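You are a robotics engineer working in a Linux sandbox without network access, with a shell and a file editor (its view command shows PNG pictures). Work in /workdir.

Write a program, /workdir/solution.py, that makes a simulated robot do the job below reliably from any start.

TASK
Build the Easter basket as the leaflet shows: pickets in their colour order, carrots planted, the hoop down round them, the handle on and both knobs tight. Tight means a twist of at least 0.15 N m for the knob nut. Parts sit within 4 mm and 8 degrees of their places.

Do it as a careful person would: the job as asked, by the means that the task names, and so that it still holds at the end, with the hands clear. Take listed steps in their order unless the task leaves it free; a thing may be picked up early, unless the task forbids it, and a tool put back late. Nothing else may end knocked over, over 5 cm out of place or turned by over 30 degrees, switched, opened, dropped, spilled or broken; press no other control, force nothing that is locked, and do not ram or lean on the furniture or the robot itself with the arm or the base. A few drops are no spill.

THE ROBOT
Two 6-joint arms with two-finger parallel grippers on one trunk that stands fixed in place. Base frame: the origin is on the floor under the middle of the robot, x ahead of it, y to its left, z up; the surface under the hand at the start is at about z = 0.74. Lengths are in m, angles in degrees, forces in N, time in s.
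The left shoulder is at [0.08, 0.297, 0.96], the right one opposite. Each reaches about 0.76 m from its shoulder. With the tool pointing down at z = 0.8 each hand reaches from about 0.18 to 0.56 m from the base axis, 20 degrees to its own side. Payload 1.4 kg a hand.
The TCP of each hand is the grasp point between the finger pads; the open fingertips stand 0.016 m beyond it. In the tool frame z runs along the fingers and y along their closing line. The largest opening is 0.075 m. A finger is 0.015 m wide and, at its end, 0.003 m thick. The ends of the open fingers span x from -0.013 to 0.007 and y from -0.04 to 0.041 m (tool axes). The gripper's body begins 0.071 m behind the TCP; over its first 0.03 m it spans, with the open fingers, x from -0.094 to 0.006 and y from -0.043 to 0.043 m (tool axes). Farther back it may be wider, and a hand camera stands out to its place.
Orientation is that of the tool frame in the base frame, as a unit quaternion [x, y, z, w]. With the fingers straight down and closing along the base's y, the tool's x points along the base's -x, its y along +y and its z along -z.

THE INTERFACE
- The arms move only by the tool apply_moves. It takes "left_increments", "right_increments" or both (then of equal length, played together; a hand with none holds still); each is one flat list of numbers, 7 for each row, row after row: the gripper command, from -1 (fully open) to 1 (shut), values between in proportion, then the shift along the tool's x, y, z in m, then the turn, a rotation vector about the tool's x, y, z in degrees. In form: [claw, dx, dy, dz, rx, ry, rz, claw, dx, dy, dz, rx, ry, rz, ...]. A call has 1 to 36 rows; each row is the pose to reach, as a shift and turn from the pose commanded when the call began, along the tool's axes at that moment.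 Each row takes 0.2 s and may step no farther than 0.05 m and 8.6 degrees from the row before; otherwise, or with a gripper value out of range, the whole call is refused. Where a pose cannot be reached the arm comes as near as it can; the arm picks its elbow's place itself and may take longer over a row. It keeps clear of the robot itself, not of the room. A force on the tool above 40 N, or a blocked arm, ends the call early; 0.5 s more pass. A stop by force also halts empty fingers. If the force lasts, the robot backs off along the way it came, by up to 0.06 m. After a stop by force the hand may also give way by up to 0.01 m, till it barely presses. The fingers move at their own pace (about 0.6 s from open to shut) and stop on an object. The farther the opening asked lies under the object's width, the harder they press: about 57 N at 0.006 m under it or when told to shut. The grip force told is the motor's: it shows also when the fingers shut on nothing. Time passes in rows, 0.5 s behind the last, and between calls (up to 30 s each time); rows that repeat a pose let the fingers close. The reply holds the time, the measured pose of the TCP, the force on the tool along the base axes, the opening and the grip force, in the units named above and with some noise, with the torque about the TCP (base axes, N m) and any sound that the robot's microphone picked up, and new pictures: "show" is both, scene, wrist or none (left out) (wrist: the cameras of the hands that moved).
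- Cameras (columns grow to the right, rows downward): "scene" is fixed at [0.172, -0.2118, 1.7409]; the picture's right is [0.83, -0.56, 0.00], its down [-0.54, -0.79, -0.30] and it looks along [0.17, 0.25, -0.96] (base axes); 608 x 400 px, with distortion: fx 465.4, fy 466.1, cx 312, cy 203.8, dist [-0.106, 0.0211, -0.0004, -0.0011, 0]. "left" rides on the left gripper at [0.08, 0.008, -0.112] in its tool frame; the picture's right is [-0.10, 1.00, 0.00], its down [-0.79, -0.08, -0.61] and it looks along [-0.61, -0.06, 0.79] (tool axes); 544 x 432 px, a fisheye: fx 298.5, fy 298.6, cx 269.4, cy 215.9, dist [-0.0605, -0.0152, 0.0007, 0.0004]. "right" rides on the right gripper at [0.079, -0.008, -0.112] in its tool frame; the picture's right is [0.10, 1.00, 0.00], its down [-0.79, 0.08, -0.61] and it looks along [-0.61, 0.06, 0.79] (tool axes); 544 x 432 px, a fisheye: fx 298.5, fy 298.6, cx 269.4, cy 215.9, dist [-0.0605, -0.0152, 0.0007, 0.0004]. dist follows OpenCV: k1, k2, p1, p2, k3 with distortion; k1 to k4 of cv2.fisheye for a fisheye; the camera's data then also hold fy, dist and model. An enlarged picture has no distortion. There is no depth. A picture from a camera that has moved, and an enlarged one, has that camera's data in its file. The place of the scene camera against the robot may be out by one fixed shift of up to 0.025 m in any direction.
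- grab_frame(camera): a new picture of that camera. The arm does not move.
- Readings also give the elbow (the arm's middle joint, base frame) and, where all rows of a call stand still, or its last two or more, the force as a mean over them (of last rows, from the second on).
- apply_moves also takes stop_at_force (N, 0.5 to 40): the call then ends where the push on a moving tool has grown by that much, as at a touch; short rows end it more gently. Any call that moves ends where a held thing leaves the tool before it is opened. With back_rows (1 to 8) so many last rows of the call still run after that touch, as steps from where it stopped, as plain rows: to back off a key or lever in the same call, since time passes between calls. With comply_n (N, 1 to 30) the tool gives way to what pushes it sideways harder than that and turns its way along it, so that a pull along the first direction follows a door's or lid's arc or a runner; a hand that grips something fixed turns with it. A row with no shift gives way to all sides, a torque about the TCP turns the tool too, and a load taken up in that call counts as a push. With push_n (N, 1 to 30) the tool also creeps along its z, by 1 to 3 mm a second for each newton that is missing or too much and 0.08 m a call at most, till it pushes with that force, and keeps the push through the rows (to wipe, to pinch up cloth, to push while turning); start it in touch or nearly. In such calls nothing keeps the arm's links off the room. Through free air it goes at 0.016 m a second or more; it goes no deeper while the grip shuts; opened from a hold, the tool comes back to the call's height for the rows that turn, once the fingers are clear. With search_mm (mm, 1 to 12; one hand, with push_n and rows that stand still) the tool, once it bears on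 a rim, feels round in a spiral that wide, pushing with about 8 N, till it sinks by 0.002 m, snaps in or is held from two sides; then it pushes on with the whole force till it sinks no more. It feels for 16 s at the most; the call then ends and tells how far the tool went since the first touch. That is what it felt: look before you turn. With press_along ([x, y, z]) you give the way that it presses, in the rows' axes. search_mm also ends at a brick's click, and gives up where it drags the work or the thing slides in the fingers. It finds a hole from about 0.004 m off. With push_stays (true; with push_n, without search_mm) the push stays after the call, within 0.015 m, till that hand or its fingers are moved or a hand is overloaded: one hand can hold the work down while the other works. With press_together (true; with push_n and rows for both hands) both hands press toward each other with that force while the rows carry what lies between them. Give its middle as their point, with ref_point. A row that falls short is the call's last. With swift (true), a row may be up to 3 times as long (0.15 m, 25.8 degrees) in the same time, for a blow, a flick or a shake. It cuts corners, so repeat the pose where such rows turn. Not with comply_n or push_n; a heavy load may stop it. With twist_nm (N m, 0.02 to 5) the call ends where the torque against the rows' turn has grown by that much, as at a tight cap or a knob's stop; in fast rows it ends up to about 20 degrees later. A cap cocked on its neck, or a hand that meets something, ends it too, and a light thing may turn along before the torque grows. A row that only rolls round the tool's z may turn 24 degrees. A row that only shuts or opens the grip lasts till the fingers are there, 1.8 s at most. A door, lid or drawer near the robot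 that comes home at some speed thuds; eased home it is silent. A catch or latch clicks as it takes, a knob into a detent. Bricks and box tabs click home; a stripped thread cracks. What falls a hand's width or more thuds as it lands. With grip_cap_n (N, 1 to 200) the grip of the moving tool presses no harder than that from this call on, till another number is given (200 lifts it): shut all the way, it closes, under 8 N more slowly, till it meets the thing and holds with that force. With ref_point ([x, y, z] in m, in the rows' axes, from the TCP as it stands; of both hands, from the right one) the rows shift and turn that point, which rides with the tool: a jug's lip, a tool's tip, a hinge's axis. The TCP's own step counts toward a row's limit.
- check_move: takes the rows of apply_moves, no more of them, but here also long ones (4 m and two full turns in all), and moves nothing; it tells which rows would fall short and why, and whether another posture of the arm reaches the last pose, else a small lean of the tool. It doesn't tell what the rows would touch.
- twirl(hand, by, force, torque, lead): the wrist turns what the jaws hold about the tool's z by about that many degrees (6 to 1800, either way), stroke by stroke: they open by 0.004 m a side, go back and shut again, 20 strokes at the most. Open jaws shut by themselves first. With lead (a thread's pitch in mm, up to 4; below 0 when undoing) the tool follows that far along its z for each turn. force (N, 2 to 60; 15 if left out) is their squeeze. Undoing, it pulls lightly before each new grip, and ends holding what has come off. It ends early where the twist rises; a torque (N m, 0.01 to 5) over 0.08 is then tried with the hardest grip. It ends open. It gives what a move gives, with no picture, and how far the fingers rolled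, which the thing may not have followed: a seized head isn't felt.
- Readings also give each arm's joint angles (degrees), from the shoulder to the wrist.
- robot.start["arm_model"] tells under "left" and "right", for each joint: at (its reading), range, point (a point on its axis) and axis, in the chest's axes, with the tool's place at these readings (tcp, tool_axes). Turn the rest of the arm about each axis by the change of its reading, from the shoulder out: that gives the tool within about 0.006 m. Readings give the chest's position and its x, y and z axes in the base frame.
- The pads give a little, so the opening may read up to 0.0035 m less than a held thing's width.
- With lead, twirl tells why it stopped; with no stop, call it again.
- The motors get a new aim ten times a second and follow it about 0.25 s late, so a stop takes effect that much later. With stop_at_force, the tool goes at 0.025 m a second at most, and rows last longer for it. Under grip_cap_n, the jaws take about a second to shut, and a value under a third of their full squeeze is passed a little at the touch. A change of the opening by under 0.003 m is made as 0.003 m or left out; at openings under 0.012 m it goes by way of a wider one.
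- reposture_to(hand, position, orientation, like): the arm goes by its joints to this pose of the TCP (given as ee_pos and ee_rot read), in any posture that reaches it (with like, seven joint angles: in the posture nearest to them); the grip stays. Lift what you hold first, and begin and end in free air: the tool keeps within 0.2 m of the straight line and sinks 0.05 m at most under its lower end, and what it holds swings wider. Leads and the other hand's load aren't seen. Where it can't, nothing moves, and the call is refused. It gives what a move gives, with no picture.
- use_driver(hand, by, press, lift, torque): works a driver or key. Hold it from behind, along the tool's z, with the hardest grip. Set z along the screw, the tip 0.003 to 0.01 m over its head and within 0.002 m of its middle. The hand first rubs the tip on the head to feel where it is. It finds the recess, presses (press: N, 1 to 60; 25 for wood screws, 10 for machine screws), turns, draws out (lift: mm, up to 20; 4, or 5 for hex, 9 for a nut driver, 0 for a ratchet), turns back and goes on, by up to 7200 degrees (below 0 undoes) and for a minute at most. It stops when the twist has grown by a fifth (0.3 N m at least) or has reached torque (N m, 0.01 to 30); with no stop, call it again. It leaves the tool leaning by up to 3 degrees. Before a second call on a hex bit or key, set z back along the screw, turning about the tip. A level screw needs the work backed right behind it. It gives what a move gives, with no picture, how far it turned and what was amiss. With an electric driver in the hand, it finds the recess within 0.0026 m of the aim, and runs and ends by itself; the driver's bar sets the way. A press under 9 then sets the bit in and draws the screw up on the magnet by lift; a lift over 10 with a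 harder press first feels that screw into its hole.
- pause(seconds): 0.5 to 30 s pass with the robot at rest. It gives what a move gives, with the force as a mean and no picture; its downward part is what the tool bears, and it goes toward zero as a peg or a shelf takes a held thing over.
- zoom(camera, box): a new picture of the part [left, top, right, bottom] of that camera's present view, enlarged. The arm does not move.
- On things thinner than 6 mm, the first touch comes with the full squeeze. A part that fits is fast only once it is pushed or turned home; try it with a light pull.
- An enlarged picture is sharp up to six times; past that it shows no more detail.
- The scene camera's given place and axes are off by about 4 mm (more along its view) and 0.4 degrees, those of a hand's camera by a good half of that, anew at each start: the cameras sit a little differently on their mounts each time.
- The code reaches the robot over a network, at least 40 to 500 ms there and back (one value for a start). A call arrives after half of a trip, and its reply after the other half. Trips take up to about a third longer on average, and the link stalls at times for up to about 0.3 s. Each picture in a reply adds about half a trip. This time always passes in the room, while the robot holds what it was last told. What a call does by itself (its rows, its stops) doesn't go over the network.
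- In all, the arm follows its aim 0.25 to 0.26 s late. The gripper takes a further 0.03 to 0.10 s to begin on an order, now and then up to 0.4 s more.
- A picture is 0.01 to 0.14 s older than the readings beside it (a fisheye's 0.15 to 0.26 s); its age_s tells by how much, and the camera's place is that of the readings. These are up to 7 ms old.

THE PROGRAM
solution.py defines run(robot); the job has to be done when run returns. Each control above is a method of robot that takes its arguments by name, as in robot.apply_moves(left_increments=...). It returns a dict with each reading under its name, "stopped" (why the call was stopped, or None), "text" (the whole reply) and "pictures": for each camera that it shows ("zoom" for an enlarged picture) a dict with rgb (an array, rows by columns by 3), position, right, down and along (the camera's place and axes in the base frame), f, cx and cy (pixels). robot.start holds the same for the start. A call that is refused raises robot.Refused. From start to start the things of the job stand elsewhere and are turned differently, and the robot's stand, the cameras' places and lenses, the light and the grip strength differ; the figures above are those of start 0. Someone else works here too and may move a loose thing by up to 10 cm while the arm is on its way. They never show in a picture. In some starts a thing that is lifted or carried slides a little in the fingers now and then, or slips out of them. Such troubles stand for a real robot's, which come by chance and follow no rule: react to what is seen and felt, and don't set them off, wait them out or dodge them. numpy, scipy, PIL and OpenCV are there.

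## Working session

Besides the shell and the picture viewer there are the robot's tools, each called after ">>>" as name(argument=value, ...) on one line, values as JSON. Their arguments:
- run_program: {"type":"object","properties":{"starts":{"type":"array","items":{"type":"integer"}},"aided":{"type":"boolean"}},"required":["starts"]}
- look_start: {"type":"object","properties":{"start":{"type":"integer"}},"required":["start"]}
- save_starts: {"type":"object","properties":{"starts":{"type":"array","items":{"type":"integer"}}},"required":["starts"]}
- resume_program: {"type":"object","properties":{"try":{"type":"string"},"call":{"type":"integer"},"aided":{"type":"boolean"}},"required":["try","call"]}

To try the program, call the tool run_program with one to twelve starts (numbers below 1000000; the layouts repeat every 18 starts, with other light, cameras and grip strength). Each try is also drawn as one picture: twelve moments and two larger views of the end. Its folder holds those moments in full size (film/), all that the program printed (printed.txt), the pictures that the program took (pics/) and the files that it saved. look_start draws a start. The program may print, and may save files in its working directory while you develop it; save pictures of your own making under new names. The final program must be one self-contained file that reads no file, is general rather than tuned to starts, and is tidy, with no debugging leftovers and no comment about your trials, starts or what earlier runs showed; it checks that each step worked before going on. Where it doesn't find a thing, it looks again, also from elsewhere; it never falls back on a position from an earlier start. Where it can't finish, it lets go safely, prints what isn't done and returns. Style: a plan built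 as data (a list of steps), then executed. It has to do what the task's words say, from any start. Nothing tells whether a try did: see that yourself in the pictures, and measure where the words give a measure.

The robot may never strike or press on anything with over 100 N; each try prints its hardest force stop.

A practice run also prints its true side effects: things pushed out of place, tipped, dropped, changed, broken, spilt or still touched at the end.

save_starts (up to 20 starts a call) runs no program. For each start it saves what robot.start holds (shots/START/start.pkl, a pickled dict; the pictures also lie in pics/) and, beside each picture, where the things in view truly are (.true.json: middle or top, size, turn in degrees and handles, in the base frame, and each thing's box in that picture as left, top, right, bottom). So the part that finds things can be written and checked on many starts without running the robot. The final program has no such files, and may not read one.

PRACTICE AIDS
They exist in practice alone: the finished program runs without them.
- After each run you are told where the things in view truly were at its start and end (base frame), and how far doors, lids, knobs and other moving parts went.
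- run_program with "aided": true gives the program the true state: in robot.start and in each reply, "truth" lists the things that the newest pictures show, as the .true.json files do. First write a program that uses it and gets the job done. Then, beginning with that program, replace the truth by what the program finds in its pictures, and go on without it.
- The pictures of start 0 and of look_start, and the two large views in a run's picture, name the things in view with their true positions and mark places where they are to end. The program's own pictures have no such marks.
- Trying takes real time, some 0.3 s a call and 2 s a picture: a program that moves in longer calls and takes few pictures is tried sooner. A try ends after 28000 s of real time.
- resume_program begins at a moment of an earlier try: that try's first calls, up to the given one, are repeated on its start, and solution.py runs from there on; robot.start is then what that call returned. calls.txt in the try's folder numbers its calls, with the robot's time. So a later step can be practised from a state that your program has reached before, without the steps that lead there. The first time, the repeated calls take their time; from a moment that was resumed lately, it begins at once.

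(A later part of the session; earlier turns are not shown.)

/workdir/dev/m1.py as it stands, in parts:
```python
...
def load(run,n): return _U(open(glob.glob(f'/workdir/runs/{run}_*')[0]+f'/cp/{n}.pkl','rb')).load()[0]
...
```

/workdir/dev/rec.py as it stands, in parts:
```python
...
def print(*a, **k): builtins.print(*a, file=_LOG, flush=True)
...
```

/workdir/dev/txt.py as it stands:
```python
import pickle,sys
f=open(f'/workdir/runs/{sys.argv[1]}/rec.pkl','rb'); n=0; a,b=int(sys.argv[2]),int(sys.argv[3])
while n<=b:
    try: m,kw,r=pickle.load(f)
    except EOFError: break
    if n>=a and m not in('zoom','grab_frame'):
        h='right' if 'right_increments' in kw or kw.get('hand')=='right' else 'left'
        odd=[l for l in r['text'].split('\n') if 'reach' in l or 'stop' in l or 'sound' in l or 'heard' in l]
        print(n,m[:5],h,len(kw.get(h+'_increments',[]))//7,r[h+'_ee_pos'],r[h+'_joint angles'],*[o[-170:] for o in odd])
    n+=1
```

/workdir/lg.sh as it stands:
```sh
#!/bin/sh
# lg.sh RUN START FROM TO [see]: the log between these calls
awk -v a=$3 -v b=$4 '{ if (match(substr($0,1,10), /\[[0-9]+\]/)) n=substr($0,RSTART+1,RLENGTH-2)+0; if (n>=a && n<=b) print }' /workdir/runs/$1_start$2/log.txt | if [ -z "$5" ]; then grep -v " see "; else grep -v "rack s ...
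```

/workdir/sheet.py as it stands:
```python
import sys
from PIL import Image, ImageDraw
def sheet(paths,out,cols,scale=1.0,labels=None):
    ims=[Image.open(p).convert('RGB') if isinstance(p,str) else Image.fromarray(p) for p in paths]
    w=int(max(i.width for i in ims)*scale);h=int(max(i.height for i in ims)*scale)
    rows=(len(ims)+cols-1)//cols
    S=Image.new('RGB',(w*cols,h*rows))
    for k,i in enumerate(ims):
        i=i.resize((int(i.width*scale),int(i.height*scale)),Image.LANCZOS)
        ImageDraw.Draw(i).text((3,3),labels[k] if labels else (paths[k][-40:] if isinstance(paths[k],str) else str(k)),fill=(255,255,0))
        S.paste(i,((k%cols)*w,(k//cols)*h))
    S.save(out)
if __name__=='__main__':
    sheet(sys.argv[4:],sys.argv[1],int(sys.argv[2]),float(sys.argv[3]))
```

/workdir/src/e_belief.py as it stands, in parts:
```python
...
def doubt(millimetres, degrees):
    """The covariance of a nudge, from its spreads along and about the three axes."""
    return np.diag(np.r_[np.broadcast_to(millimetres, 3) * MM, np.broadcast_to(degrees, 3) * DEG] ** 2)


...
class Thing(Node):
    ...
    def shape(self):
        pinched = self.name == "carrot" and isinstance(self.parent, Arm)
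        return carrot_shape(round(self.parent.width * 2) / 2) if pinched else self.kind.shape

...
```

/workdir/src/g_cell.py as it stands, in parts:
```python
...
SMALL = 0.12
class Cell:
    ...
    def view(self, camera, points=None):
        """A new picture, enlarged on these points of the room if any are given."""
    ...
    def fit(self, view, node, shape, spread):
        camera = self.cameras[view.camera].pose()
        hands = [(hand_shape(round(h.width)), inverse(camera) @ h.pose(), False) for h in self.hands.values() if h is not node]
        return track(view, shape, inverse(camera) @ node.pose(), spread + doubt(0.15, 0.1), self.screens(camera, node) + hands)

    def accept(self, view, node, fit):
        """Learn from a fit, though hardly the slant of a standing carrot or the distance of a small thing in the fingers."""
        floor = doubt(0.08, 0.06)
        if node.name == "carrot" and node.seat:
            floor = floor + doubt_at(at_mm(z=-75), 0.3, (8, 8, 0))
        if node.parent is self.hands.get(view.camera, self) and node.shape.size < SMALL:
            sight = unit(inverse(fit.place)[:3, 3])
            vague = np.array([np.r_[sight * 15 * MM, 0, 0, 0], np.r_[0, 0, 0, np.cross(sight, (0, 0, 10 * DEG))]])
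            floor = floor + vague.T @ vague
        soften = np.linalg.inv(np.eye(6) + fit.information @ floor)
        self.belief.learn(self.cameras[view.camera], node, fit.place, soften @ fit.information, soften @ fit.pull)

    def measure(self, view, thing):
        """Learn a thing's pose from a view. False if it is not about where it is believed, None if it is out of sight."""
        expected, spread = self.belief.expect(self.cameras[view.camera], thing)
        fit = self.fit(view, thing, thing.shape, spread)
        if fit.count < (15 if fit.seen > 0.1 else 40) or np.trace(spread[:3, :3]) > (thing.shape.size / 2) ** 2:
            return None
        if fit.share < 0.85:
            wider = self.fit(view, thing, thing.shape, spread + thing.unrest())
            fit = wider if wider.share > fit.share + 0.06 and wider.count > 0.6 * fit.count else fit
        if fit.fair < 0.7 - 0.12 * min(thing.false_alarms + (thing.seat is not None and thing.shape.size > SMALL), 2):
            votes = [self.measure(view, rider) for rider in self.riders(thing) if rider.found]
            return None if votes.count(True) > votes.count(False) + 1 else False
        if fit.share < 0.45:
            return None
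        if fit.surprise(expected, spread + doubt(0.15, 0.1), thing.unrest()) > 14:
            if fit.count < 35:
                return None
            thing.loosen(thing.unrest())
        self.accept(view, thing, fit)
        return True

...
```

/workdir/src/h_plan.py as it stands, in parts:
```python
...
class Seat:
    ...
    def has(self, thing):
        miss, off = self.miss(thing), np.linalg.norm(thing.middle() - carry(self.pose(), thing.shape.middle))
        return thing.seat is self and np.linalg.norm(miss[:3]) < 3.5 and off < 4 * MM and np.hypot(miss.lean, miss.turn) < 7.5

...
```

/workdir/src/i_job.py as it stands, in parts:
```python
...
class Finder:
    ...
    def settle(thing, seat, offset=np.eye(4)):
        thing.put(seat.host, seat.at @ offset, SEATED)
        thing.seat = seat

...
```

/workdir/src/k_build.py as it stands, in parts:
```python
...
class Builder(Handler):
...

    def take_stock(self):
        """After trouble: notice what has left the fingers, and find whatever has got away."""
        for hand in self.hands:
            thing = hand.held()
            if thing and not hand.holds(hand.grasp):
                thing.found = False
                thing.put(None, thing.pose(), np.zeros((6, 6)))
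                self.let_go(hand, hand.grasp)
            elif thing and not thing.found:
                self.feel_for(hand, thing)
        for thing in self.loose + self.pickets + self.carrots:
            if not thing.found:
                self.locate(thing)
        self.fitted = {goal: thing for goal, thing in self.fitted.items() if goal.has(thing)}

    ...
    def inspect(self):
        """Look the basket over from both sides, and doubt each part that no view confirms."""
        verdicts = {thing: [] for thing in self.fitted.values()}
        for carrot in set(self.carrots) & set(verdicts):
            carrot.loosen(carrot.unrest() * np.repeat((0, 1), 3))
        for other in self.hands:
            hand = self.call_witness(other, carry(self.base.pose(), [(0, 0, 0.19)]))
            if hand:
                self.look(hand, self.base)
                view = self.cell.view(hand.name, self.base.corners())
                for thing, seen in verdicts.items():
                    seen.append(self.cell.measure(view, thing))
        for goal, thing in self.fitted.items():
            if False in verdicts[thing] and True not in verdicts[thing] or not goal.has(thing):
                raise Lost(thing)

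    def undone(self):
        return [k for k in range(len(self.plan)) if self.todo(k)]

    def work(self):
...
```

```bash
cd /workdir && sed -n '1200,1335p' runs/060_start1031/log.txt | sed 's/  */ /g; s/\[ /[/g' | grep -v -E "picket share|rack share|carrot share" | cut -c1-170 | head -100
```

```text
[570] t1147 r sweep 6 err [-1.1 -1.6 -0.7 0.1 0.6 -0.4] F [-1. 0.7 12.5] M [0.12 0.04 0.03] w 25.7 57.3
[571] t1148 r sweep 4 err [-1.2 -1.6 -0.7 0.2 0.4 -0.5] F [-0.3 1.2 9.4] M [-0.03 0.04 0.05] w 25.7 56.9
 stroke 105 h 0.8 base [388.5 19.9] 83.8
[573] t1151 r grip 41 F [-1.5 0.3 0.3] M [0. 0. -0.04] w 40.6 0.1
 [574] see r knob nut share 0.97/0.97 n 77 moved [0.1 -0.3 0. 0. -0. -1. ]
[575] t1154 r sweep 8 err [0.6 -2.1 0.6 -0.2 0.3 0.2] F [1.7 0.8 -1.2] M [0.08 0. -0.03] w 40.6 0.1
 [576] see r knob nut share 0.99/0.99 n 76 moved [0.1 0.2 -0. -0. 0. -0.5]
[577] t1156 r glide z164.5 err [0.4 -0.7 0.4 -0. -0. -0.1] F [0.6 -0.4 0.8] M [-0.05 -0.02 0. ] w 40.6 0.0
[578] t1158 r grip 0 F [-0.1 -0.8 -0.4] M [0.02 0.06 -0.01] w 25.4 56.7
[579] t1160 r sweep 6 err [0. -0.6 -0.7 -0.2 0.1 -0.6] F [1.7 1.6 8.6] M [0.09 -0.08 0.05] w 25.4 57.0
[580] t1162 r sweep 6 err [-0.1 -0.9 -0.7 -0.2 0.2 -0.6] F [1.4 1. 8.4] M [0.06 0.07 0.04] w 25.4 57.4
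[581] t1164 r sweep 6 err [-0.5 -1. -0.8 -0.1 0.3 -0.5] F [0.4 1.3 7.8] M [-0.09 -0.15 0.06] w 25.4 56.9
[582] t1166 r sweep 6 err [-0.8 -1.3 -0.9 0.1 0.3 -0.5] F [1.6 0.5 8. ] M [0.11 0.04 0.08] w 25.4 57.0
[583] t1168 r sweep 4 err [-0.7 -1.2 -1. 0.1 0.4 -0.7] F [-2.5 -1.3 7.5] M [0.04 -0.12 0.02] w 25.4 56.8
 stroke 105 h 0.5 base [390.7 19.7] 82.4
[585] t1170 r grip 41 F [-0.4 -0.9 0.3] M [-0.05 0.01 0. ] w 40.6 0.0
 [586] see r knob nut share 0.97/0.97 n 77 moved [-0. -0.1 0.1 0. -0. -0.7]
[587] t1174 r sweep 8 err [0.6 -2.4 -0.1 -0.1 0.1 0. ] F [1.7 1.4 0.6] M [0.03 -0.03 -0.01] w 40.6 0.0
 [588] see r knob nut share 0.98/0.98 n 76 moved [-0.3 -0.4 -0.2 -0. 0. -0.5]
[589] t1176 r grip 0 F [2.3 1.8 0.1] M [-0.07 0.13 0. ] w 25.7 57.0
[590] t1178 r sweep 6 err [0.6 0.3 -0.7 -0. -0.1 -0.3] F [-3.1 -1.9 9.4] M [0.02 0.01 0.06] w 25.7 56.7
[591] t1180 r sweep 6 err [0.1 0.5 -1.1 -0. -0.1 -0.3] F [0.7 1.9 12.9] M [-0.07 -0.06 0.07] w 25.7 57.3
[592] t1182 r sweep 6 err [0.3 0.3 -0.9 -0. -0. -0.7] F [-0.3 0.7 10.7] M [-0.07 -0.11 0.08] w 25.7 56.9
[593] t1184 r sweep 6 err [0.4 -0.3 -0.9 0.1 -0.1 -0.7] F [0.3 1.5 6.9] M [-0.15 0.08 0.06] w 25.7 57.0
[594] t1186 r sweep 4 err [0.7 -0.2 -0.8 0.2 -0. -0.7] F [-1.7 -1.1 7.5] M [0.13 -0.17 0.1 ] w 25.7 57.5
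 stroke 105 h 0.2 base [392.6 19.4] 81.2
[596] t1189 r grip 41 F [-0.4 0.1 0.3] M [0.02 -0.01 -0.01] w 41.0 0.0
 [597] see r knob nut share 0.98/0.98 n 77 moved [-0.4 -0.1 -0. -0. -0. 0.4]
[598] t1192 r sweep 8 err [-0.9 -3.9 0.1 -0.5 0. 0.3] F [0.5 0.9 0.1] M [0.02 0.01 -0.02] w 41.0 0.1
 [599] see r knob nut share 0.99/0.99 n 77 moved [-0.3 -0.2 0. -0. -0. 0.5]
[600] t1194 r glide z163.9 err [-0.5 -0.2 -0.1 -0.1 -0. 0.1] F [-2.9 -2. -0.2] M [-0.04 -0.05 -0.03] w 41.0 0.0
[601] t1195 r grip 0 F [-1.8 -1.9 -0.5] M [-0.28 0.14 -0.01] w 25.4 57.1
[602] t1198 r sweep 6 err [0.7 -0.8 -0.8 -0.6 0.3 -1.8] F [-4. -3.5 8. ] M [0.2 -0.28 0.22] w 25.4 56.7
[603] t1199 r sweep 4 err [-0.1 -1. -1.2 -0.4 0.2 -2.5] F [2.2 1.1 9.1] M [-0.02 0.14 0.4 ] w 25.4 57.2
 stroke 105 h 0.1 base [391.3 19. ] 82.1
[605] t1202 r grip 41 F [-1. -0.7 0.2] M [0. -0.03 0. ] w 41.3 0.1
[606] t1204 r glide z197.9 err [-1.4 1.5 -0.3 -0. 0.1 -0.2] F [1. 1.1 -1.2] M [0. 0. -0.04] w 41.3 0.1
FITTED ('knob nut', array([-0.5, -0.5, 0.1, 0.3, -0. ]))
CHECKPOINT 606 fitted 13 real 1349
== TAKE right handle tilt 25 [0.392 0.019 0.876]
[607] t1208 r travel [0.402 -0. 0.944] err [-1.5 1.7 1.7 -0. 0. -0.6] F [4.4 2.5 0.9] M [-0.03 -0.02 0.04] w 32.4 0.0
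 [608] see r base share 0.85/0.85 n 36 moved [0.3 4.5 -1. -0. -0.2 6.2]
 [608] see r handle share 0.88/0.90 n 141 moved [0.8 -7.2 -1.9 9. -0.4 4.9]
 [608] see r knob nut share 1.00/1.00 n 81 moved [-0.3 0.1 0.1 -0. 0. -0. ]
[609] t1211 r glide z205.0 err [-0.2 -1.3 -0.8 0. 0.1 0.3] F [3.8 2. -0.9] M [0.03 0.05 -0.02] w 32.4 0.0
 [610] see r base share 0.98/0.98 n 37 moved [2.5 -0.4 -0.2 0. -0.2 0.6]
 [610] see r handle share 0.92/0.98 n 116 moved [-0.4 0.2 0.2 0.3 0.2 -0.1]
 [610] see r knob nut share 1.00/1.00 n 83 moved [-0. -0.2 -0. 0. -0. 0. ]
[611] t1213 r glide z189.3 err [0.6 -1.4 -1.4 0. 0.1 0.2] F [3.2 2.2 1.2] M [-0.02 0.08 0.09] w 32.4 0.0
 [612] see r base share 0.97/0.97 n 38 moved [1.3 -0.4 -1. -0. -0.2 0.8]
 [612] see r handle share 0.91/1.00 n 99 moved [0.1 -0.2 -0.3 0. -0.1 -0. ]
 [612] see r knob nut share 1.00/1.00 n 81 moved [-0.2 0.2 0. -0. 0. -0. ]
[613] t1216 r glide z173.0 err [-0.1 -0.2 1.6 0.1 -0.3 0.1] F [0.9 -0.1 1.1] M [0.04 0.03 0.04] w 32.4 0.2
 [614] see r base share 0.97/0.97 n 35 moved [2.2 -0.4 -1.1 0. -0.3 0.6]
 [614] see r handle share 0.89/0.95 n 92 moved [-0.2 0.2 -0.2 0.1 0.1 0. ]
 [614] see r knob nut share 1.00/1.00 n 81 moved [-0.2 0.2 0.1 -0. 0. -0. ]
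[615] t1218 r grip 0 F [-0.5 -1.5 2.3] M [0.13 0.04 0.02] w 17.2 56.9
[616] t1221 r glide z204.2 err [-5.3 -4.5 -9.3 -1.4 1.4 0.4] F [-1.3 -0.6 -4.8] M [0.08 -0.05 -0.02] w 17.2 56.6
[617] t1224 r glide z213.5 err [-3.7 -5.8 -7.2 -0.9 1.8 0.5] F [-2.2 -1.4 -5.9] M [0.07 -0.04 0. ] w 17.2 56.4
 [618] see r handle share 0.54/0.56 n 122 moved [0.3 0.1 -0.1 0.2 -0.3 -0. ]
 [618] see r handle share 0.54/0.56 n 122 moved [0.2 0.2 -0.1 0.5 -0.3 -0. ]
 [618] see r knob nut share 0.81/0.81 n 78 moved [-0.2 -0.1 -0. 0. -0. -0. ]
 [618] see r knob nut share 0.81/0.81 n 78 moved [-0.4 -0. -0.2 0. -0. -1.5]
Trying again: the handle is not where it was.
[619] t1226 r glide z223.8 err [-2.9 -4. -11. -1.5 1.5 0.6] F [-7.3 -5.1 -7.9] M [0.07 -0.04 -0.08] w 17.2 56.6
[620] t1227 r glide z230.5 err [-2.1 -2.5 -10.7 -1.2 1.2 0.5] F [-5.6 -4.1 -6.7] M [0.08 -0.03 -0.01] w 17.2 56.8
 [621] see r handle share 0.49/0.51 n 113 moved [-14.9 0. 1.3 1.5 -5.7 0.3]
 [621] see r handle share 0.49/0.51 n 113 moved [-15. -0. 1.2 1.4 -5.7 0.3]
 [621] see r handle share 0.49/0.52 n 113 moved [-15.2 0. 1. 1.5 -5.7 0.3]
 [621] see r handle share 0.50/0.53 n 115 moved [-15.2 0.1 1.1 1.6 -5.6 0.3]
CHECKPOINT 621 fitted 13 real 1383
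== LOWER right handle base [0.384 0.019 0.876]
[622] t1230 r travel [0.384 0.015 0.946] err [-3.4 -6.7 -15.3 -1.7 2. 0.7] F [3.9 3.1 -3.2] M [-0.05 -0.02 0.02] w 17.2 57.2
 [623] see r handle share 0.52/0.55 n 122 moved [0. 0.1 -0.1 0.4 -0.3 -0. ]
 [623] see r handle share 0.55/0.58 n 119 moved [0. 0.2 -0.1 0.5 -0.2 -0. ]
 [623] see r knob nut share 0.90/0.90 n 83 moved [0.5 -0.3 -0.2 0. -0. 0.1]
Trying again: the handle is not where it was.
[624] t1233 r glide z216.2 err [-2.5 -2.8 -8.6 -1.1 1.1 0.1] F [-1.6 -1.2 -4.1] M [0.09 -0.06 0.04] w 17.2 56.8
[625] t1234 r glide z233.0 err [-1.7 -2.1 -10. -0.8 1. 0.4] F [-5.3 -4. -5.4] M [0.12 -0.05 -0.02] w 17.2 57.0
 [626] see r handle share 0.50/0.53 n 113 moved [-15.1 0. 1.1 1.4 -5.7 0.3]
 [626] see r handle share 0.50/0.53 n 114 moved [-15. 0.1 1.3 1.5 -5.7 0.3]
 [626] see r handle share 0.50/0.53 n 115 moved [-15.1 0.1 1.2 1.5 -5.6 0.3]
 [626] see r handle share 0.50/0.53 n 113 moved [-15.3 0. 0.9 1.5 -5.7 0.3]
CHECKPOINT 626 fitted 13 real 1399
== LOWER right handle base [0.384 0.019 0.876]
[627] t1237 r travel [0.384 0.015 0.946] err [-3.3 -5.8 -13.5 -1.4 1.7 0.8] F [4. 3.1 -3.6] M [-0.02 -0.01 0.04] w 17.2 57.2
 [628] see r handle share 0.52/0.54 n 121 moved [0. 0.2 -0.1 0.6 -0.3 -0. ]
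 [628] see r handle share 0.50/0.53 n 112 moved [-14.7 0.1 1.5 1.3 -5.8 0.3]
 [628] see r knob nut share 0.89/0.89 n 83 moved [0.3 -0.1 -0.1 0. -0. 0.1]
Trying again: the handle is not where it was.
[629] t1240 r glide z217.0 err [-3.2 -3.8 -9.6 -1.2 1.3 0.1] F [-4.8 -3.4 -6.1] M [0.1 -0.1 -0.01] w 17.2 56.7
[630] t1241 r glide z231.5 err [-1.5 -2.2 -9. -1.1 1.2 0.5] F [-5.7 -3.8 -6. ] M [0.08 0.01 -0.03] w 17.2 57.5
 [631] see r handle share 0.50/0.53 n 113 moved [-15. -0. 1.2 1.3 -5.7 0.3]
 [631] see r handle share 0.50/0.53 n 113 moved [-15.1 -0. 1.1 1.3 -5.7 0.3]
 [631] see r handle share 0.50/0.53 n 115 moved [-15.3 0.1 1. 1.4 -5.6 0.3]
 [631] see r handle share 0.50/0.53 n 115 moved [-15.2 0. 1.1 1.4 -5.6 0.3]
CHECKPOINT 631 fitted 13 real 1414
== LOWER right handle base [0.384 0.019 0.876]
[632] t1244 r travel [0.384 0.015 0.946] err [-2. -4.9 -11.1 -1.2 1.6 0.7] F [3.3 2.4 -3.3] M [-0.07 -0.03 0.03] w 17.2 57.0
 [633] see r handle share 0.53/0.56 n 123 moved [-0. 0.1 -0.1 0.5 -0.2 -0. ]
```

```bash
cd /workdir && ./lg.sh 060 1031 396 570 see | grep -E "handle|base|hoop|stroke|TIGHT" | cut -c1-110 | head -70
```

```text
 [396] see l hoop share 0.83/0.99 n 218 moved [0.3 -0. 0.2 -0. 0.1 0.2]
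 [396] see l hoop share 0.83/0.99 n 217 moved [0.3 -0. 0.2 -0.1 0.1 0.3]
 [396] see l handle share 0.88/0.98 n 196 moved [-0.4 0.6 0. 0.2 -0. -0.]
 [400] see r base share 0.98/0.99 n 149 moved [0.6 -0.9 0.8 0. -0. -0.1]
== LOWER right knob nut base [0.378 -0.055 0.884]
 [409] see r base share 0.61/0.61 n 152 moved [-0.4 1.4 -0.2 0. -0. 0.1]
 [409] see r base share 0.60/0.60 n 149 moved [-0.4 1.4 -0.2 -0. -0. 0.2]
 [409] see r hoop share 0.90/0.90 n 237 moved [-1.2 1. -0.4 0.1 0.2 0.2]
 [409] see r handle share 0.73/0.76 n 48 moved [0.1 -0.2 -0.1 0. 0.1 -0.1]
 [409] see r handle share 0.83/0.86 n 46 moved [0.2 -0.3 0.2 -9.8 -0.3 -0.3]
 [412] see l base share 0.99/1.00 n 53 moved [-0.6 0.2 0.6 -0. 0.1 -0.1]
 [413] see r base share 0.97/0.98 n 87 moved [0.4 0.5 0.8 0.2 -0.1 0.2]
 [415] see l base share 0.98/1.00 n 35 moved [0.4 -0.1 0. -0.1 -0. 0.]
 [416] see r base share 1.00/1.00 n 81 moved [0. 0.4 0.4 0.1 -0. 0.4]
 stroke 75 h 5.8 base [377.7 22.3] 90.3
== TIGHTEN right tilt 10
 [423] see r base share 0.91/0.91 n 222 moved [-0.1 2.3 -0.5 0.1 -0.1 -0.1]
 stroke 105 h 5.4 base [376.6 23.] 90.1
 stroke 105 h 5.2 base [377.8 22.] 89.7
 stroke 105 h 5.0 base [381. 21.8] 87.9
 stroke 105 h 4.8 base [382.1 21.7] 87.5
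 stroke 105 h 4.6 base [379.9 21.7] 89.0
 stroke 105 h 4.2 base [381. 21.6] 88.2
 stroke 105 h 3.9 base [383.4 21.2] 86.5
 stroke 105 h 3.7 base [383.8 21.3] 86.4
 stroke 105 h 3.4 base [381.7 21.] 87.7
 stroke 105 h 3.1 base [382.5 21.2] 87.1
 stroke 105 h 3.0 base [385.3 20.9] 85.3
 stroke 105 h 2.7 base [386.9 21.] 84.1
 stroke 105 h 2.3 base [384.7 20.7] 85.8
 stroke 105 h 2.0 base [385. 20.9] 85.6
 stroke 105 h 1.7 base [387.8 19.5] 83.7
 stroke 105 h 1.4 base [389.7 19.7] 82.5
 stroke 105 h 1.2 base [389. 20.1] 83.5
```

```bash
cd /workdir && python3 - <<'EOF'
import sys
sys.path.insert(0,'dev'); from ed import sub
sub('g','''        """Learn from a fit, though hardly the slant of a standing carrot or the distance of a small thing in the fingers."""
        floor = doubt(0.08, 0.06)
''','''        """Learn from a fit; but not how a round thing is turned, and hardly how a standing carrot slants or how far
        a small thing in the fingers is from the camera."""
        floor = doubt(0.08, (0.06, 0.06, 1000 if node in self.things and node.kind.round else 0.06))
''')
sub('g','''        if fit.fair < 0.7 - 0.12 * min(thing.false_alarms + (thing.seat is not None and thing.shape.size > SMALL), 2):
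''','''        on_posts = thing.seat is not None and thing.shape.size > SMALL
        if fit.fair < 0.7 - 0.12 * min(thing.false_alarms + on_posts, 2):
''')
sub('g','if fit.count < 35:','if fit.count < (100 if on_posts else 35):')
sub('k','''        for thing in self.loose + self.pickets + self.carrots:
            if not thing.found:
''','''        for goal, thing in self.fitted.items():
            if self.pinned(goal) and not (thing.found and goal.has(thing)):
                self.settle(thing, goal)
                thing.found, thing.false_alarms = True, thing.false_alarms + 1
        for thing in self.loose + self.pickets + self.carrots:
            if not thing.found:
''')
sub('k','''    def take_stock(self):''','''    def pinned(self, goal):
        """Whether the part in this goal is held on the posts by one above it."""
        above = [other for other in self.goals if other.over_post and other.at[2, 3] > goal.at[2, 3]]
        return goal.over_post and any(map(self.occupant, above))

    def take_stock(self):''')
sub('k','''            if False in verdicts[thing] and True not in verdicts[thing] or not goal.has(thing):
''','''            if (False in verdicts[thing] and True not in verdicts[thing] or not goal.has(thing)) and not self.pinned(goal):
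''')
EOF
./lg.sh 060 1039 255 325 see | grep -E "see|BLOCK|LOWER|TAKE" | cut -c1-100 | head -50
```

```text
 [255] see l blue picket share 0.97/0.97 n 60 moved [-0.2 -0.8 0.1 -0.2 -0.5 -0.]
 [257] see l blue picket share 0.97/0.97 n 60 moved [0.2 -0.4 -0.4 -0. 0.2 -0.2]
 [260] see l blue picket share 1.00/1.00 n 62 moved [-0.9 -0.2 -0.3 -0.1 0.7 -0.]
== LOWER left blue picket base [0.412 0.138 0.747]
 [262] see l base share 0.97/0.97 n 210 moved [0.3 -1.1 -0. 0. -0. 0.1]
 [262] see l blue picket share 0.95/0.95 n 63 moved [0. 0.5 -0.7 0.3 0.4 -0.]
 [262] see l hoop share 0.92/0.92 n 278 moved [-0. -0.2 -0.2 -0. -0. 0.]
 [262] see l handle share 0.86/0.86 n 187 moved [-0.1 -0.1 -0. 0. -0. -0.]
 [262] see l knob nut share 1.00/1.00 n 78 moved [0. -0. -0. -0. 0. -0.]
 [265] see r base share 0.93/0.95 n 187 moved [0.4 -1.6 0. 0. -0.1 0.2]
 [265] see r blue picket share 0.70/0.78 n 55 moved [-0.9 -0.6 -2.6 -0.1 0.3 -0.]
 [265] see r blue picket share 0.53/0.53 n 84 moved [-37.5 -5.6 4. -3.3 13.1 4.6]
 [266] see l base share 0.93/0.96 n 59 moved [0.4 1.4 1.1 0.2 -0.1 -0.]
 [266] see l blue picket share 0.90/0.90 n 50 moved [-0.8 -0.8 0.2 -0.3 0.5 0.4]
 BLOCKED 1 [-0. -1.2 0.2] aim [-0.1 0.1 0.]
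 [269] see r base share 0.93/0.94 n 184 moved [0.1 -1.3 0.2 0. -0. 0.]
 [269] see r blue picket share 0.88/0.88 n 47 moved [-9.5 1.5 -0.1 -0.1 1.2 -0.6]
 [270] see l base share 0.89/0.93 n 76 moved [-0.9 -1.1 0.3 0. 0. 0.2]
 [270] see l blue picket share 0.93/1.00 n 41 moved [0.3 0.1 -0.1 0.1 -0.3 -0.1]
 BLOCKED 2 [3.2 1.7 -0.2] aim [-0.1 0.1 0.]
 BLOCKED 3 [-1.4 2.9 0.2] aim [-0.1 0.1 0.]
 [275] see r base share 0.90/0.91 n 185 moved [0.6 0.3 0.2 0. -0. -0.]
 [275] see r blue picket share 0.84/0.84 n 51 moved [-1.3 -0.1 0.1 -0.4 1.1 -1.7]
 [275] see r blue picket share 0.85/0.85 n 57 moved [-16.5 -4.3 3.9 -3.1 11.4 -0.1]
 [276] see l base share 0.84/0.89 n 68 moved [0.2 -1.3 0. -0. -0. -0.1]
 [276] see l base share 0.85/0.91 n 68 moved [0.3 -1.3 0.1 0.1 0. -0.1]
 [276] see l blue picket share 0.96/1.00 n 81 moved [1. 0.2 -0.2 0.4 -0.6 -0.6]
 BLOCKED 4 [0.8 1. 0.2] aim [-0.2 0.1 -0.]
 BLOCKED 5 [-0.8 2.3 0.1] aim [0.1 -0. 0.]
 BLOCKED 6 [0.9 -0.1 -0.1] aim [-0.3 -0.1 0.]
 [283] see r base share 0.92/0.93 n 186 moved [-0. 0. -0. 0. -0.1 0.]
 [283] see r blue picket share 0.78/0.78 n 54 moved [-1.6 -0.9 -0.3 -0.5 1.3 -1.3]
 [283] see r blue picket share 0.78/0.78 n 55 moved [0. -0.8 -0.3 -0.4 0.8 -0.]
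 [284] see l base share 0.85/0.85 n 68 moved [-0.5 -0.3 -0.2 -0.1 0.1 -0.]
 [284] see l base share 0.84/0.85 n 68 moved [-0.5 -0.3 -0.1 -0. 0.1 -0.]
 [284] see l blue picket share 0.93/1.00 n 42 moved [0.7 0.2 -0.2 0.4 -0.4 -0.4]
 BLOCKED 7 [-0.6 0.1 -0.2] aim [0.1 -0.1 0.]
 BLOCKED 8 [-0.2 -0. 0.1] aim [-0.2 1.1 0.]
 BLOCKED 9 [0.5 1. 0.] aim [-1. -0.7 0.]
 [291] see r base share 0.93/0.94 n 185 moved [0.3 -0.1 -0. -0. -0. 0.1]
 [291] see r blue picket share 0.78/0.78 n 54 moved [-0.8 -0.3 -0.6 -0.2 0.4 -0.2]
 [291] see r blue picket share 0.98/0.98 n 37 moved [0.2 -0.1 -0.1 -0.1 -0.3 0.]
 [292] see l base share 0.83/0.85 n 59 moved [-0.5 0.2 0.3 -0. 0.1 -0.]
 [292] see l base share 0.83/0.85 n 59 moved [-0.6 0.2 0.4 -0. 0. -0.]
 [292] see l blue picket share 0.93/1.00 n 42 moved [0.8 0.1 -0.2 0.3 -0.7 -0.2]
 BLOCKED 10 [-2.4 -1.4 0.] aim [-0.6 0.9 0.]
 BLOCKED 11 [-0.7 1.2 -0.] aim [-1.1 -0.6 -0.]
 BLOCKED 12 [-0.7 0.6 0.] aim [-1.1 -0.7 -0.]
 [299] see r base share 0.93/0.94 n 186 moved [0.3 0. 0. 0. -0. 0.]
 [299] see r blue picket share 0.78/0.78 n 52 moved [-0.4 -0.2 -1.2 -0.1 0.1 0.]
```

```bash
cd /workdir && python3 sheet.py v/a.png 4 0.55 runs/060_start1039/ov/265.jpg runs/060_start1039/ov/269.jpg runs/060_start1039/ov/283.jpg runs/060_start1039/ov/284.jpg; ./lg.sh 060 1039 261 290 | cut -c1-120 | head -30
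```

```text
[261] t461 l travel [0.412 0.138 0.857] err [0.4 2.3 0.8 -0.2 -0.1 -0.2] F [-2.4 2. 0.6] w 4.3 50.1
[263] t466 r travel [0.404 -0.132 0.864] err [0.5 -2.9 -0.4 0.4 0.2 0.3] F [-0.5 0.1 1.3] w 74.7 0.0
[264] t467 l glide z114.8 err [-0.2 0.2 0.1 0.3 0.4 0.2] F [3.4 -2. -0.2] w 4.3 49.7
[267] t469 l glide z95.9 err [-1.1 0.3 5. 0. 0. -0.3] F [0.5 -0.5 3.8] w 4.3 50.0
 BLOCKED 1 [-0. -1.2 0.2] aim [-0.1 0.1 0.]
[268] t471 l glide z116.9 err [0.1 -0.6 -0.6 0. 0. 0.] F [-0.4 -0.1 -2.5] w 4.3 49.9
[271] t474 l glide z95.3 err [0.3 -2.9 7.5 -0.1 -0.3 0.2] F [1.3 -2.7 7.9] w 4.3 49.8
 BLOCKED 2 [3.2 1.7 -0.2] aim [-0.1 0.1 0.]
[272] t475 l glide z111.3 err [1. -0. -0.5 -0.1 -0.1 0.1] F [0.1 0.4 -0.7] w 4.3 49.8
[273] t476 l glide z95.3 err [2.5 0.3 7.2 -0.3 0. -0.2] F [0.5 -0.2 6.8] w 4.3 49.8
 BLOCKED 3 [-1.4 2.9 0.2] aim [-0.1 0.1 0.]
[274] t478 l glide z116.3 err [0.3 -0.6 -1.3 0.1 0. 0.] F [-1.4 1.6 -2.3] w 4.3 49.7
[277] t481 l glide z95.0 err [1. -0.9 7.6 -0.1 -0.2 -0.2] F [3.2 -2.4 9.9] w 4.3 50.2
 BLOCKED 4 [0.8 1. 0.2] aim [-0.2 0.1 -0.]
[278] t482 l glide z111.0 err [1. -0.1 -0.5 0. 0. 0.1] F [0.6 0.2 -1.6] w 4.3 49.7
[279] t483 l glide z95.0 err [2.3 -0.2 7.5 -0.5 -0.1 -0.1] F [0.9 -1.2 7.6] w 4.3 50.0
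 BLOCKED 5 [-0.8 2.3 0.1] aim [0.1 -0. 0.]
[280] t484 l glide z111.0 err [0.1 0.5 -0.5 -0. 0.2 0.] F [0.6 -0.1 -2.5] w 4.3 50.4
[281] t486 l glide z95.0 err [0.7 -1. 7.6 -0.1 -0. 0.1] F [1. 0. 7.] w 4.3 49.5
 BLOCKED 6 [0.9 -0.1 -0.1] aim [-0.3 -0.1 0.]
[282] t488 l glide z116.0 err [0.8 -0. -0.4 -0. 0.1 0.] F [0. 0.1 -2.4] w 4.3 49.5
[285] t490 l glide z95.5 err [1.2 -0.5 7.2 -0.1 0. 0.2] F [2.5 -1.1 7.4] w 4.3 49.6
 BLOCKED 7 [-0.6 0.1 -0.2] aim [0.1 -0.1 0.]
[286] t491 l glide z111.5 err [0.6 -0.1 -0.6 0.1 -0. 0.] F [-0.5 0.9 -0.9] w 4.3 49.8
[287] t493 l glide z95.5 err [0.8 -0.1 7.1 -0.3 -0.1 -0.1] F [0.9 0. 6.9] w 4.3 50.2
 BLOCKED 8 [-0.2 -0. 0.1] aim [-0.2 1.1 0.]
[288] t494 l glide z111.5 err [0.5 -0.6 -0.2 -0.1 -0. 0.2] F [0.5 -0.5 -1.7] w 4.3 49.7
[289] t495 l glide z95.5 err [0.7 -1.1 7.1 -0.2 -0.1 -0.] F [-0.4 0.6 4.5] w 4.3 50.6
 BLOCKED 9 [0.5 1. 0.] aim [-1. -0.7 0.]
[290] t497 l glide z116.5 err [0.9 0.3 -0.7 -0.2 -0.1 -0.2] F [-0.9 -1. -2.1] w 4.3 49.6
```

View /workdir/v/a.png

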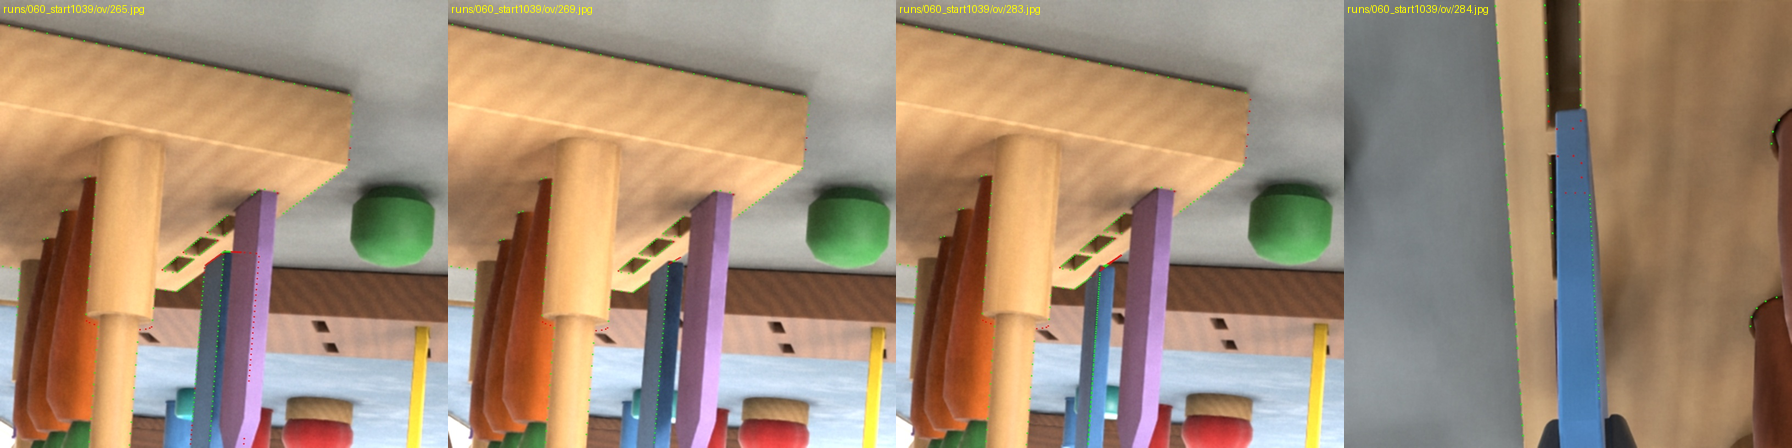

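```bash
cd /workdir && python3 - <<'EOF'
import sys
sys.path.insert(0,'dev'); from ed import sub
sub('g','''            if fit.count < (100 if on_posts else 35):
''','''            in_other_hand = isinstance(thing.parent, Arm) and thing.parent.name != view.camera
            if fit.count < (100 if on_posts else 35) or in_other_hand and fit.share < 0.92:
''')
EOF
./lg.sh 060 1043 612 634 | cut -c1-150; python3 dev/txt.py 060_start1043 620 626 | cut -c1-400; for s in 1030 1035 1039 1043; do echo $s; grep -B1 "stroke" runs/060_start$s/log.txt | grep sweep | awk '{print}' | sed 's/.*M \[\(.*\)\] w.*/\1/' | awk '$3>0.2{printf "%s ", $3}'; echo; done
```

```text
[613] t1034 l travel [0.271 0.06 0.967] err [0.5 0.5 -0.1 0. 0.1 -0.1] F [1.3 -2.9 1.7] w 74.9 0.1
[614] t1037 r glide z182.5 err [0.2 -1. 0.8 -0.1 -0.1 -0.3] F [-1. -0.1 -1.3] w 25.5 57.0
[617] t1039 r glide z161.2 err [0.1 0.6 5.2 -0.2 -0.2 -0.2] F [5.1 1.1 2.8] w 25.5 56.6
 miss [0.1 -0. 5.9 0.6 0.]
[620] t1043 l travel [0.25 0.45 1.] err [-0.4 -0.7 -0.5 0. -0.4 -0.1] F [-1.3 -1.7 -2.1] w 74.9 0.0
[624] t1049 r grip 41 F [-1.1 -0.6 -0.4] w 40.6 0.0
[625] t1051 r glide z192.4 err [1.7 0.1 0.5 -0.2 0. -0.1] F [0.9 1. -0.7] w 40.6 0.0
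Trying again: the right arm stopped: it fell short.
CHECKPOINT 625 fitted 14 real 1235
== TIGHTEN left tilt 5
[626] t1060 r travel [0.25 -0.45 1.] err [0.7 -0.7 2. -0.1 -0.5 -0.1] F [1.9 -0.2 0.] w 40.6 0.1
[627] t1061 l grip 41 F [-2.2 -1.8 -1.4] w 40.9 0.0
[628] t1064 l travel [0.417 0.026 0.944] err [0.3 1.4 0.6 0. 0.4 0.1] F [-3.1 2. -1.2] w 40.9 0.0
[630] t1065 l glide z204.0 err [0. 0.4 -3.2 -0.2 0.4 0.] F [-0.2 -0.5 -0.4] w 40.9 0.0
[632] t1067 l glide z187.1 err [-0. 0.1 0.4 0.1 -0.2 -0.] F [3.7 -1.9 1.8] w 40.9 0.0
[634] t1069 l glide z169.4 err [-0.2 0.8 0.1 0.1 -0.1 0.1] F [-2.5 -0.2 0.4] w 40.9 0.1
620 apply left 16 [0.2442, 0.45, 0.9975] [-38.2, 1.7, 0.0, 98.8, 79.1, 89.4, -7.4]
621 apply right 14 [0.4063, 0.0331, 0.9096] [44.7, 21.2, 0.0, 103.3, 13.2, 93.3, 3.6]
622 repos right 0 [0.4086, 0.034, 0.9127] [44.6, 21.0, 0.0, 103.2, 12.8, 93.4, 3.6]
623 apply right 1 [0.4091, 0.0336, 0.9129] [44.5, 21.0, 0.0, 103.2, 12.8, 93.4, 3.6]
624 apply right 1 [0.4094, 0.0334, 0.9131] [44.5, 21.0, 0.0, 103.2, 12.8, 93.4, 3.6]
625 apply right 8 [0.3916, 0.0206, 0.9392] [44.9, 14.9, 0.0, 105.0, 17.3, 93.5, 3.7]
626 apply right 24 [0.249, -0.4519, 1.0018] [-37.4, 1.5, 0.0, 97.8, 79.0, 89.3, -10.4]
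1030
0.38 0.45 
1035
0.47 0.44 
1039
0.33 0.34 
1043
0.33 0.33 
```

```bash
cd /workdir && python3 - <<'EOF'
import pickle
f=open('runs/060_start1043/rec.pkl','rb'); n=0
while n<=621:
    m,kw,r=pickle.load(f)
    if n==621: print(r['text'][:900])
    n+=1
EOF
grep -h "robot's body\|short" runs/055_start1021/log.txt | head -3; python3 - <<'EOF'
import pickle,glob,re,collections
c=collections.Counter()
for d in sorted(glob.glob('/workdir/runs/0[46][069]_start*')):
    f=open(d+'/rec.pkl','rb'); n=0
    while True:
        try: m,kw,r=pickle.load(f)
        except EOFError: break
        t=r.get('text','')
        if 'short' in t and m=='apply_moves':
            print(d[-13:],n,[l for l in t.split('\n') if 'short' in l][0][:230], r['left_joint angles' if 'left_increments' in kw else 'right_joint angles'])
        n+=1
EOF
```

```text
clock: 1046.2
left_ee_pos: [0.2444, 0.4501, 0.9976]
left_ee_rot: [-0.265, 0.964, -0.004, 0.006]
left_force: [-1.3, -1.3, -1.4]
left_mean force: [-1.52, -1.38, -1.42]
left_moment: [0.04, -0.03, 0.0]
left_width: 0.0749
left_grip_force: 0.1
left_joint angles: [-38.2, 1.7, 0.0, 98.8, 79.1, 89.4, -7.4]
left_elbow: [0.0821, 0.317, 1.2242]
right_ee_pos: [0.4063, 0.0331, 0.9096]
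right_ee_rot: [-0.317, 0.877, 0.123, 0.34]
right_force: [-3.3, -3.6, 8.7]
right_mean force: [-2.66, -2.78, 8.94]
right_moment: [0.13, -0.21, 0.07]
right_width: 0.0255
right_grip_force: 56.8
right_joint angles: [44.7, 21.2, 0.0, 103.3, 13.2, 93.3, 3.6]
right_elbow: [0.142, -0.2189, 1.2058]
right joints allow a turn about the tool's z of: [110.0, -120.0]
chest position: [-0.0002, 0.0001, 0.96]
chest axes: [[1.0, 0.0, 0.0002], [0.0, 1.0, 0.0], [-0.0002, 0.0, 1.0]]
Trying again: the right arm stopped: it fell short.
Trying again: the left arm stopped: it fell short.
/046_start110 347 right hand out of reach, approached as far as the arm can: row 34 (row 34: the arm would meet the robot's body; short by 0.003 m and 2.0 degrees) [48.5, 13.4, 0.0, 130.3, 37.8, 90.0, -16.5]
/046_start111 613 right hand out of reach, approached as far as the arm can: row 11 (row 11: the arm would meet the other arm; short by 0.001 m and 4.0 degrees) [41.1, 21.3, 0.0, 100.4, 68.1, 98.0, -42.7]
/046_start111 617 right hand out of reach, approached as far as the arm can: row 1 (row 1: the arm would meet the other arm; short by 0.004 m and 0.0 degrees) [41.4, 20.8, 0.0, 100.4, 69.0, 98.3, -42.7]
049_start1010 386 right hand out of reach, approached as far as the arm can: row 1 (row 1: the arm would meet the robot's body; short by 0.012 m and 1.0 degrees) [68.1, 37.8, 0.0, 116.1, 57.5, 162.1, 113.3]
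049_start1010 388 right hand out of reach, approached as far as the arm can: row 1 (row 1: the arm would meet the robot's body; short by 0.011 m and 1.0 degrees) [68.0, 37.8, 0.0, 116.1, 57.4, 162.1, 113.2]
049_start1010 390 right hand out of reach, approached as far as the arm can: row 1 (row 1: the arm would meet the robot's body; short by 0.011 m and 1.0 degrees) [67.9, 37.8, 0.0, 116.1, 57.4, 162.1, 113.0]
049_start1010 392 right hand out of reach, approached as far as the arm can: row 1 (row 1: the arm would meet the robot's body; short by 0.011 m and 1.0 degrees) [67.8, 37.8, 0.0, 116.2, 57.3, 162.1, 112.8]
049_start1010 394 right hand out of reach, approached as far as the arm can: row 1 (row 1: the arm would meet the robot's body; short by 0.01 m and 0.0 degrees) [67.8, 37.8, 0.0, 116.3, 57.2, 162.1, 112.8]
049_start1010 396 right hand out of reach, approached as far as the arm can: row 1 (row 1: the arm would meet the robot's body; short by 0.011 m and 1.0 degrees) [67.8, 37.8, 0.0, 116.3, 57.2, 162.1, 112.8]
049_start1010 398 right hand out of reach, approached as far as the arm can: row 1 (row 1: the arm would meet the robot's body; short by 0.01 m and 0.0 degrees) [67.8, 37.8, 0.0, 116.3, 57.2, 162.1, 112.8]
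049_start1010 400 right hand out of reach, approached as far as the arm can: row 1 (row 1: the arm would meet the robot's body; short by 0.007 m and 1.0 degrees) [67.8, 37.8, 0.0, 116.3, 57.1, 162.1, 112.4]
049_start1010 402 right hand out of reach, approached as far as the arm can: row 1 (row 1: the arm would meet the robot's body; short by 0.011 m and 1.0 degrees) [67.8, 37.8, 0.0, 116.3, 57.2, 162.1, 112.4]
049_start1010 404 right hand out of reach, approached as far as the arm can: row 1 (row 1: the arm would meet the robot's body; short by 0.011 m and 1.0 degrees) [67.8, 37.8, 0.0, 116.3, 57.2, 162.1, 112.4]
049_start1010 406 right hand out of reach, approached as far as the arm can: row 1 (row 1: the arm would meet the robot's body; short by 0.011 m and 1.0 degrees) [67.8, 37.8, 0.0, 116.3, 57.2, 162.1, 112.4]
049_start1010 408 right hand out of reach, approached as far as the arm can: row 1 (row 1: the arm would meet the robot's body; short by 0.011 m and 1.0 degrees) [67.7, 37.8, 0.0, 116.3, 57.2, 162.1, 112.2]
049_start1010 410 right hand out of reach, approached as far as the arm can: row 1 (row 1: the arm would meet the robot's body; short by 0.011 m and 1.0 degrees) [67.8, 37.8, 0.0, 116.3, 57.2, 162.1, 112.3]
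049_start1010 412 right hand out of reach, approached as far as the arm can: row 1 (row 1: the arm would meet the robot's body; short by 0.011 m and 1.0 degrees) [67.8, 37.8, 0.0, 116.3, 57.2, 162.1, 112.3]
049_start1010 414 right hand out of reach, approached as far as the arm can: row 1 (row 1: the arm would meet the robot's body; short by 0.011 m and 1.0 degrees) [67.8, 37.8, 0.0, 116.3, 57.2, 162.1, 112.2]
049_start1010 416 right hand out of reach, approached as far as the arm can: row 1 (row 1: the arm would meet the robot's body; short by 0.01 m and 1.0 degrees) [67.7, 37.7, 0.0, 116.3, 57.2, 162.1, 112.2]
049_start1010 418 right hand out of reach, approached as far as the arm can: row 1 (row 1: the arm would meet the robot's body; short by 0.011 m and 1.0 degrees) [67.7, 37.8, 0.0, 116.3, 57.2, 162.1, 112.2]
049_start1010 420 right hand out of reach, approached as far as the arm can: row 1 (row 1: the arm would meet the robot's body; short by 0.011 m and 1.0 degrees) [67.7, 37.8, 0.0, 116.3, 57.2, 162.1, 112.2]
049_start1010 422 right hand out of reach, approached as far as the arm can: row 1 (row 1: the arm would meet the robot's body; short by 0.011 m and 1.0 degrees) [67.7, 37.8, 0.0, 116.2, 57.2, 162.1, 112.2]
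049_start1010 424 right hand out of reach, approached as far as the arm can: row 1 (row 1: the arm would meet the robot's body; short by 0.012 m and 1.0 degrees) [67.7, 37.8, 0.0, 116.2, 57.2, 162.1, 112.2]
049_start1010 426 right hand out of reach, approached as far as the arm can: row 1 (row 1: the arm would meet the robot's body; short by 0.01 m and 1.0 degrees) [67.7, 37.8, 0.0, 116.2, 57.2, 162.1, 112.2]
049_start1010 428 right hand out of reach, approached as far as the arm can: row 1 (row 1: the arm would meet the robot's body; short by 0.011 m and 1.0 degrees) [67.7, 37.8, 0.0, 116.2, 57.2, 162.1, 112.2]
049_start1010 430 right hand out of reach, approached as far as the arm can: row 1 (row 1: the arm would meet the robot's body; short by 0.011 m and 1.0 degrees) [67.7, 37.8, 0.0, 116.2, 57.2, 162.1, 112.1]
049_start1010 432 right hand out of reach, approached as far as the arm can: row 1 (row 1: the arm would meet the robot's body; short by 0.011 m and 1.0 degrees) [67.7, 37.8, 0.0, 116.2, 57.2, 162.1, 112.1]
049_start1010 434 right hand out of reach, approached as far as the arm can: row 1 (row 1: the arm would meet the robot's body; short by 0.011 m and 1.0 degrees) [67.7, 37.8, 0.0, 116.2, 57.2, 162.1, 112.1]
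049_start1010 436 right hand out of reach, approached as far as the arm can: row 1 (row 1: the arm would meet the robot's body; short by 0.011 m and 1.0 degrees) [67.7, 37.8, 0.0, 116.2, 57.2, 162.1, 112.1]
049_start1010 438 right hand out of reach, approached as far as the arm can: row 1 (row 1: the arm would meet the robot's body; short by 0.011 m and 1.0 degrees) [67.7, 37.8, 0.0, 116.2, 57.2, 162.1, 112.1]
049_start1010 440 right hand out of reach, approached as far as the arm can: row 1 (row 1: the arm would meet the robot's body; short by 0.011 m and 1.0 degrees) [67.7, 37.8, 0.0, 116.3, 57.2, 162.1, 112.1]
049_start1010 442 right hand out of reach, approached as far as the arm can: row 1 (row 1: the arm would meet the robot's body; short by 0.011 m and 1.0 degrees) [67.7, 37.8, 0.0, 116.3, 57.2, 162.1, 112.1]
049_start1010 444 right hand out of reach, approached as far as the arm can: row 1 (row 1: the arm would meet the robot's body; short by 0.011 m and 1.0 degrees) [67.7, 37.7, 0.0, 116.3, 57.2, 162.1, 112.1]
049_start1010 446 right hand out of reach, approached as far as the arm can: row 1 (row 1: the arm would meet the robot's body; short by 0.011 m and 1.0 degrees) [67.7, 37.7, 0.0, 116.3, 57.1, 162.1, 112.1]
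049_start1010 452 right hand out of reach, approached as far as the arm can: row 1 (row 1: the arm would meet the robot's body; short by 0.011 m and 1.0 degrees) [67.7, 37.7, 0.0, 116.3, 57.1, 162.1, 112.0]
049_start1010 456 right hand out of reach, approached as far as the arm can: row 1 (row 1: the arm would meet the robot's body; short by 0.005 m and 2.0 degrees) [67.9, 37.8, 0.0, 116.2, 57.3, 162.0, 111.9]
049_start1010 458 right hand out of reach, approached as far as the arm can: row 1 (row 1: the arm would meet the robot's body; short by 0.013 m and 2.0 degrees) [67.8, 37.7, 0.0, 116.2, 57.2, 162.1, 111.8]
049_start1010 462 right hand out of reach, approached as far as the arm can: row 1 (row 1: the arm would meet the robot's body; short by 0.005 m and 2.0 degrees) [67.9, 37.8, 0.0, 116.2, 57.3, 162.0, 111.9]
049_start1010 464 right hand out of reach, approached as far as the arm can: row 1 (row 1: the arm would meet the robot's body; short by 0.013 m and 2.0 degrees) [67.8, 37.7, 0.0, 116.2, 57.2, 162.1, 111.8]
049_start1010 466 right hand out of reach, approached as far as the arm can: row 1 (row 1: the arm would meet the robot's body; short by 0.013 m and 2.0 degrees) [67.8, 37.7, 0.0, 116.2, 57.2, 162.0, 111.8]
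049_start1010 468 right hand out of reach, approached as far as the arm can: row 1 (row 1: the arm would meet the robot's body; short by 0.013 m and 2.0 degrees) [67.8, 37.7, 0.0, 116.2, 57.2, 162.0, 111.7]
049_start1010 470 right hand out of reach, approached as far as the arm can: row 1 (row 1: the arm would meet the robot's body; short by 0.012 m and 2.0 degrees) [67.7, 37.7, 0.0, 116.2, 57.2, 162.0, 111.6]
060_start1030 50 right hand out of reach, approached as far as the arm can: row 23 (row 23: the arm would meet the other arm; short by 0.014 m and 0.0 degrees) [63.3, 17.1, 0.0, 98.3, 47.6, 118.4, 60.7]
060_start1030 79 right hand out of reach, approached as far as the arm can: row 15 (row 15: the arm would meet the other arm; short by 0.017 m and 2.0 degrees) [45.9, 16.6, 0.0, 87.9, 53.7, 109.0, 35.0]
060_start1030 455 left hand out of reach, approached as far as the arm can: row 22 (row 22: the arm would meet the other arm; short by 0.014 m and 1.0 degrees) [70.2, 18.2, 0.0, 80.8, 43.5, 131.0, 45.7]
060_start1035 394 right hand out of reach, approached as far as the arm can: row 16 (row 16: the arm would meet the other arm; short by 0.004 m and 0.0 degrees) [65.0, 13.6, 0.0, 75.9, 64.6, 127.3, 59.1]
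```

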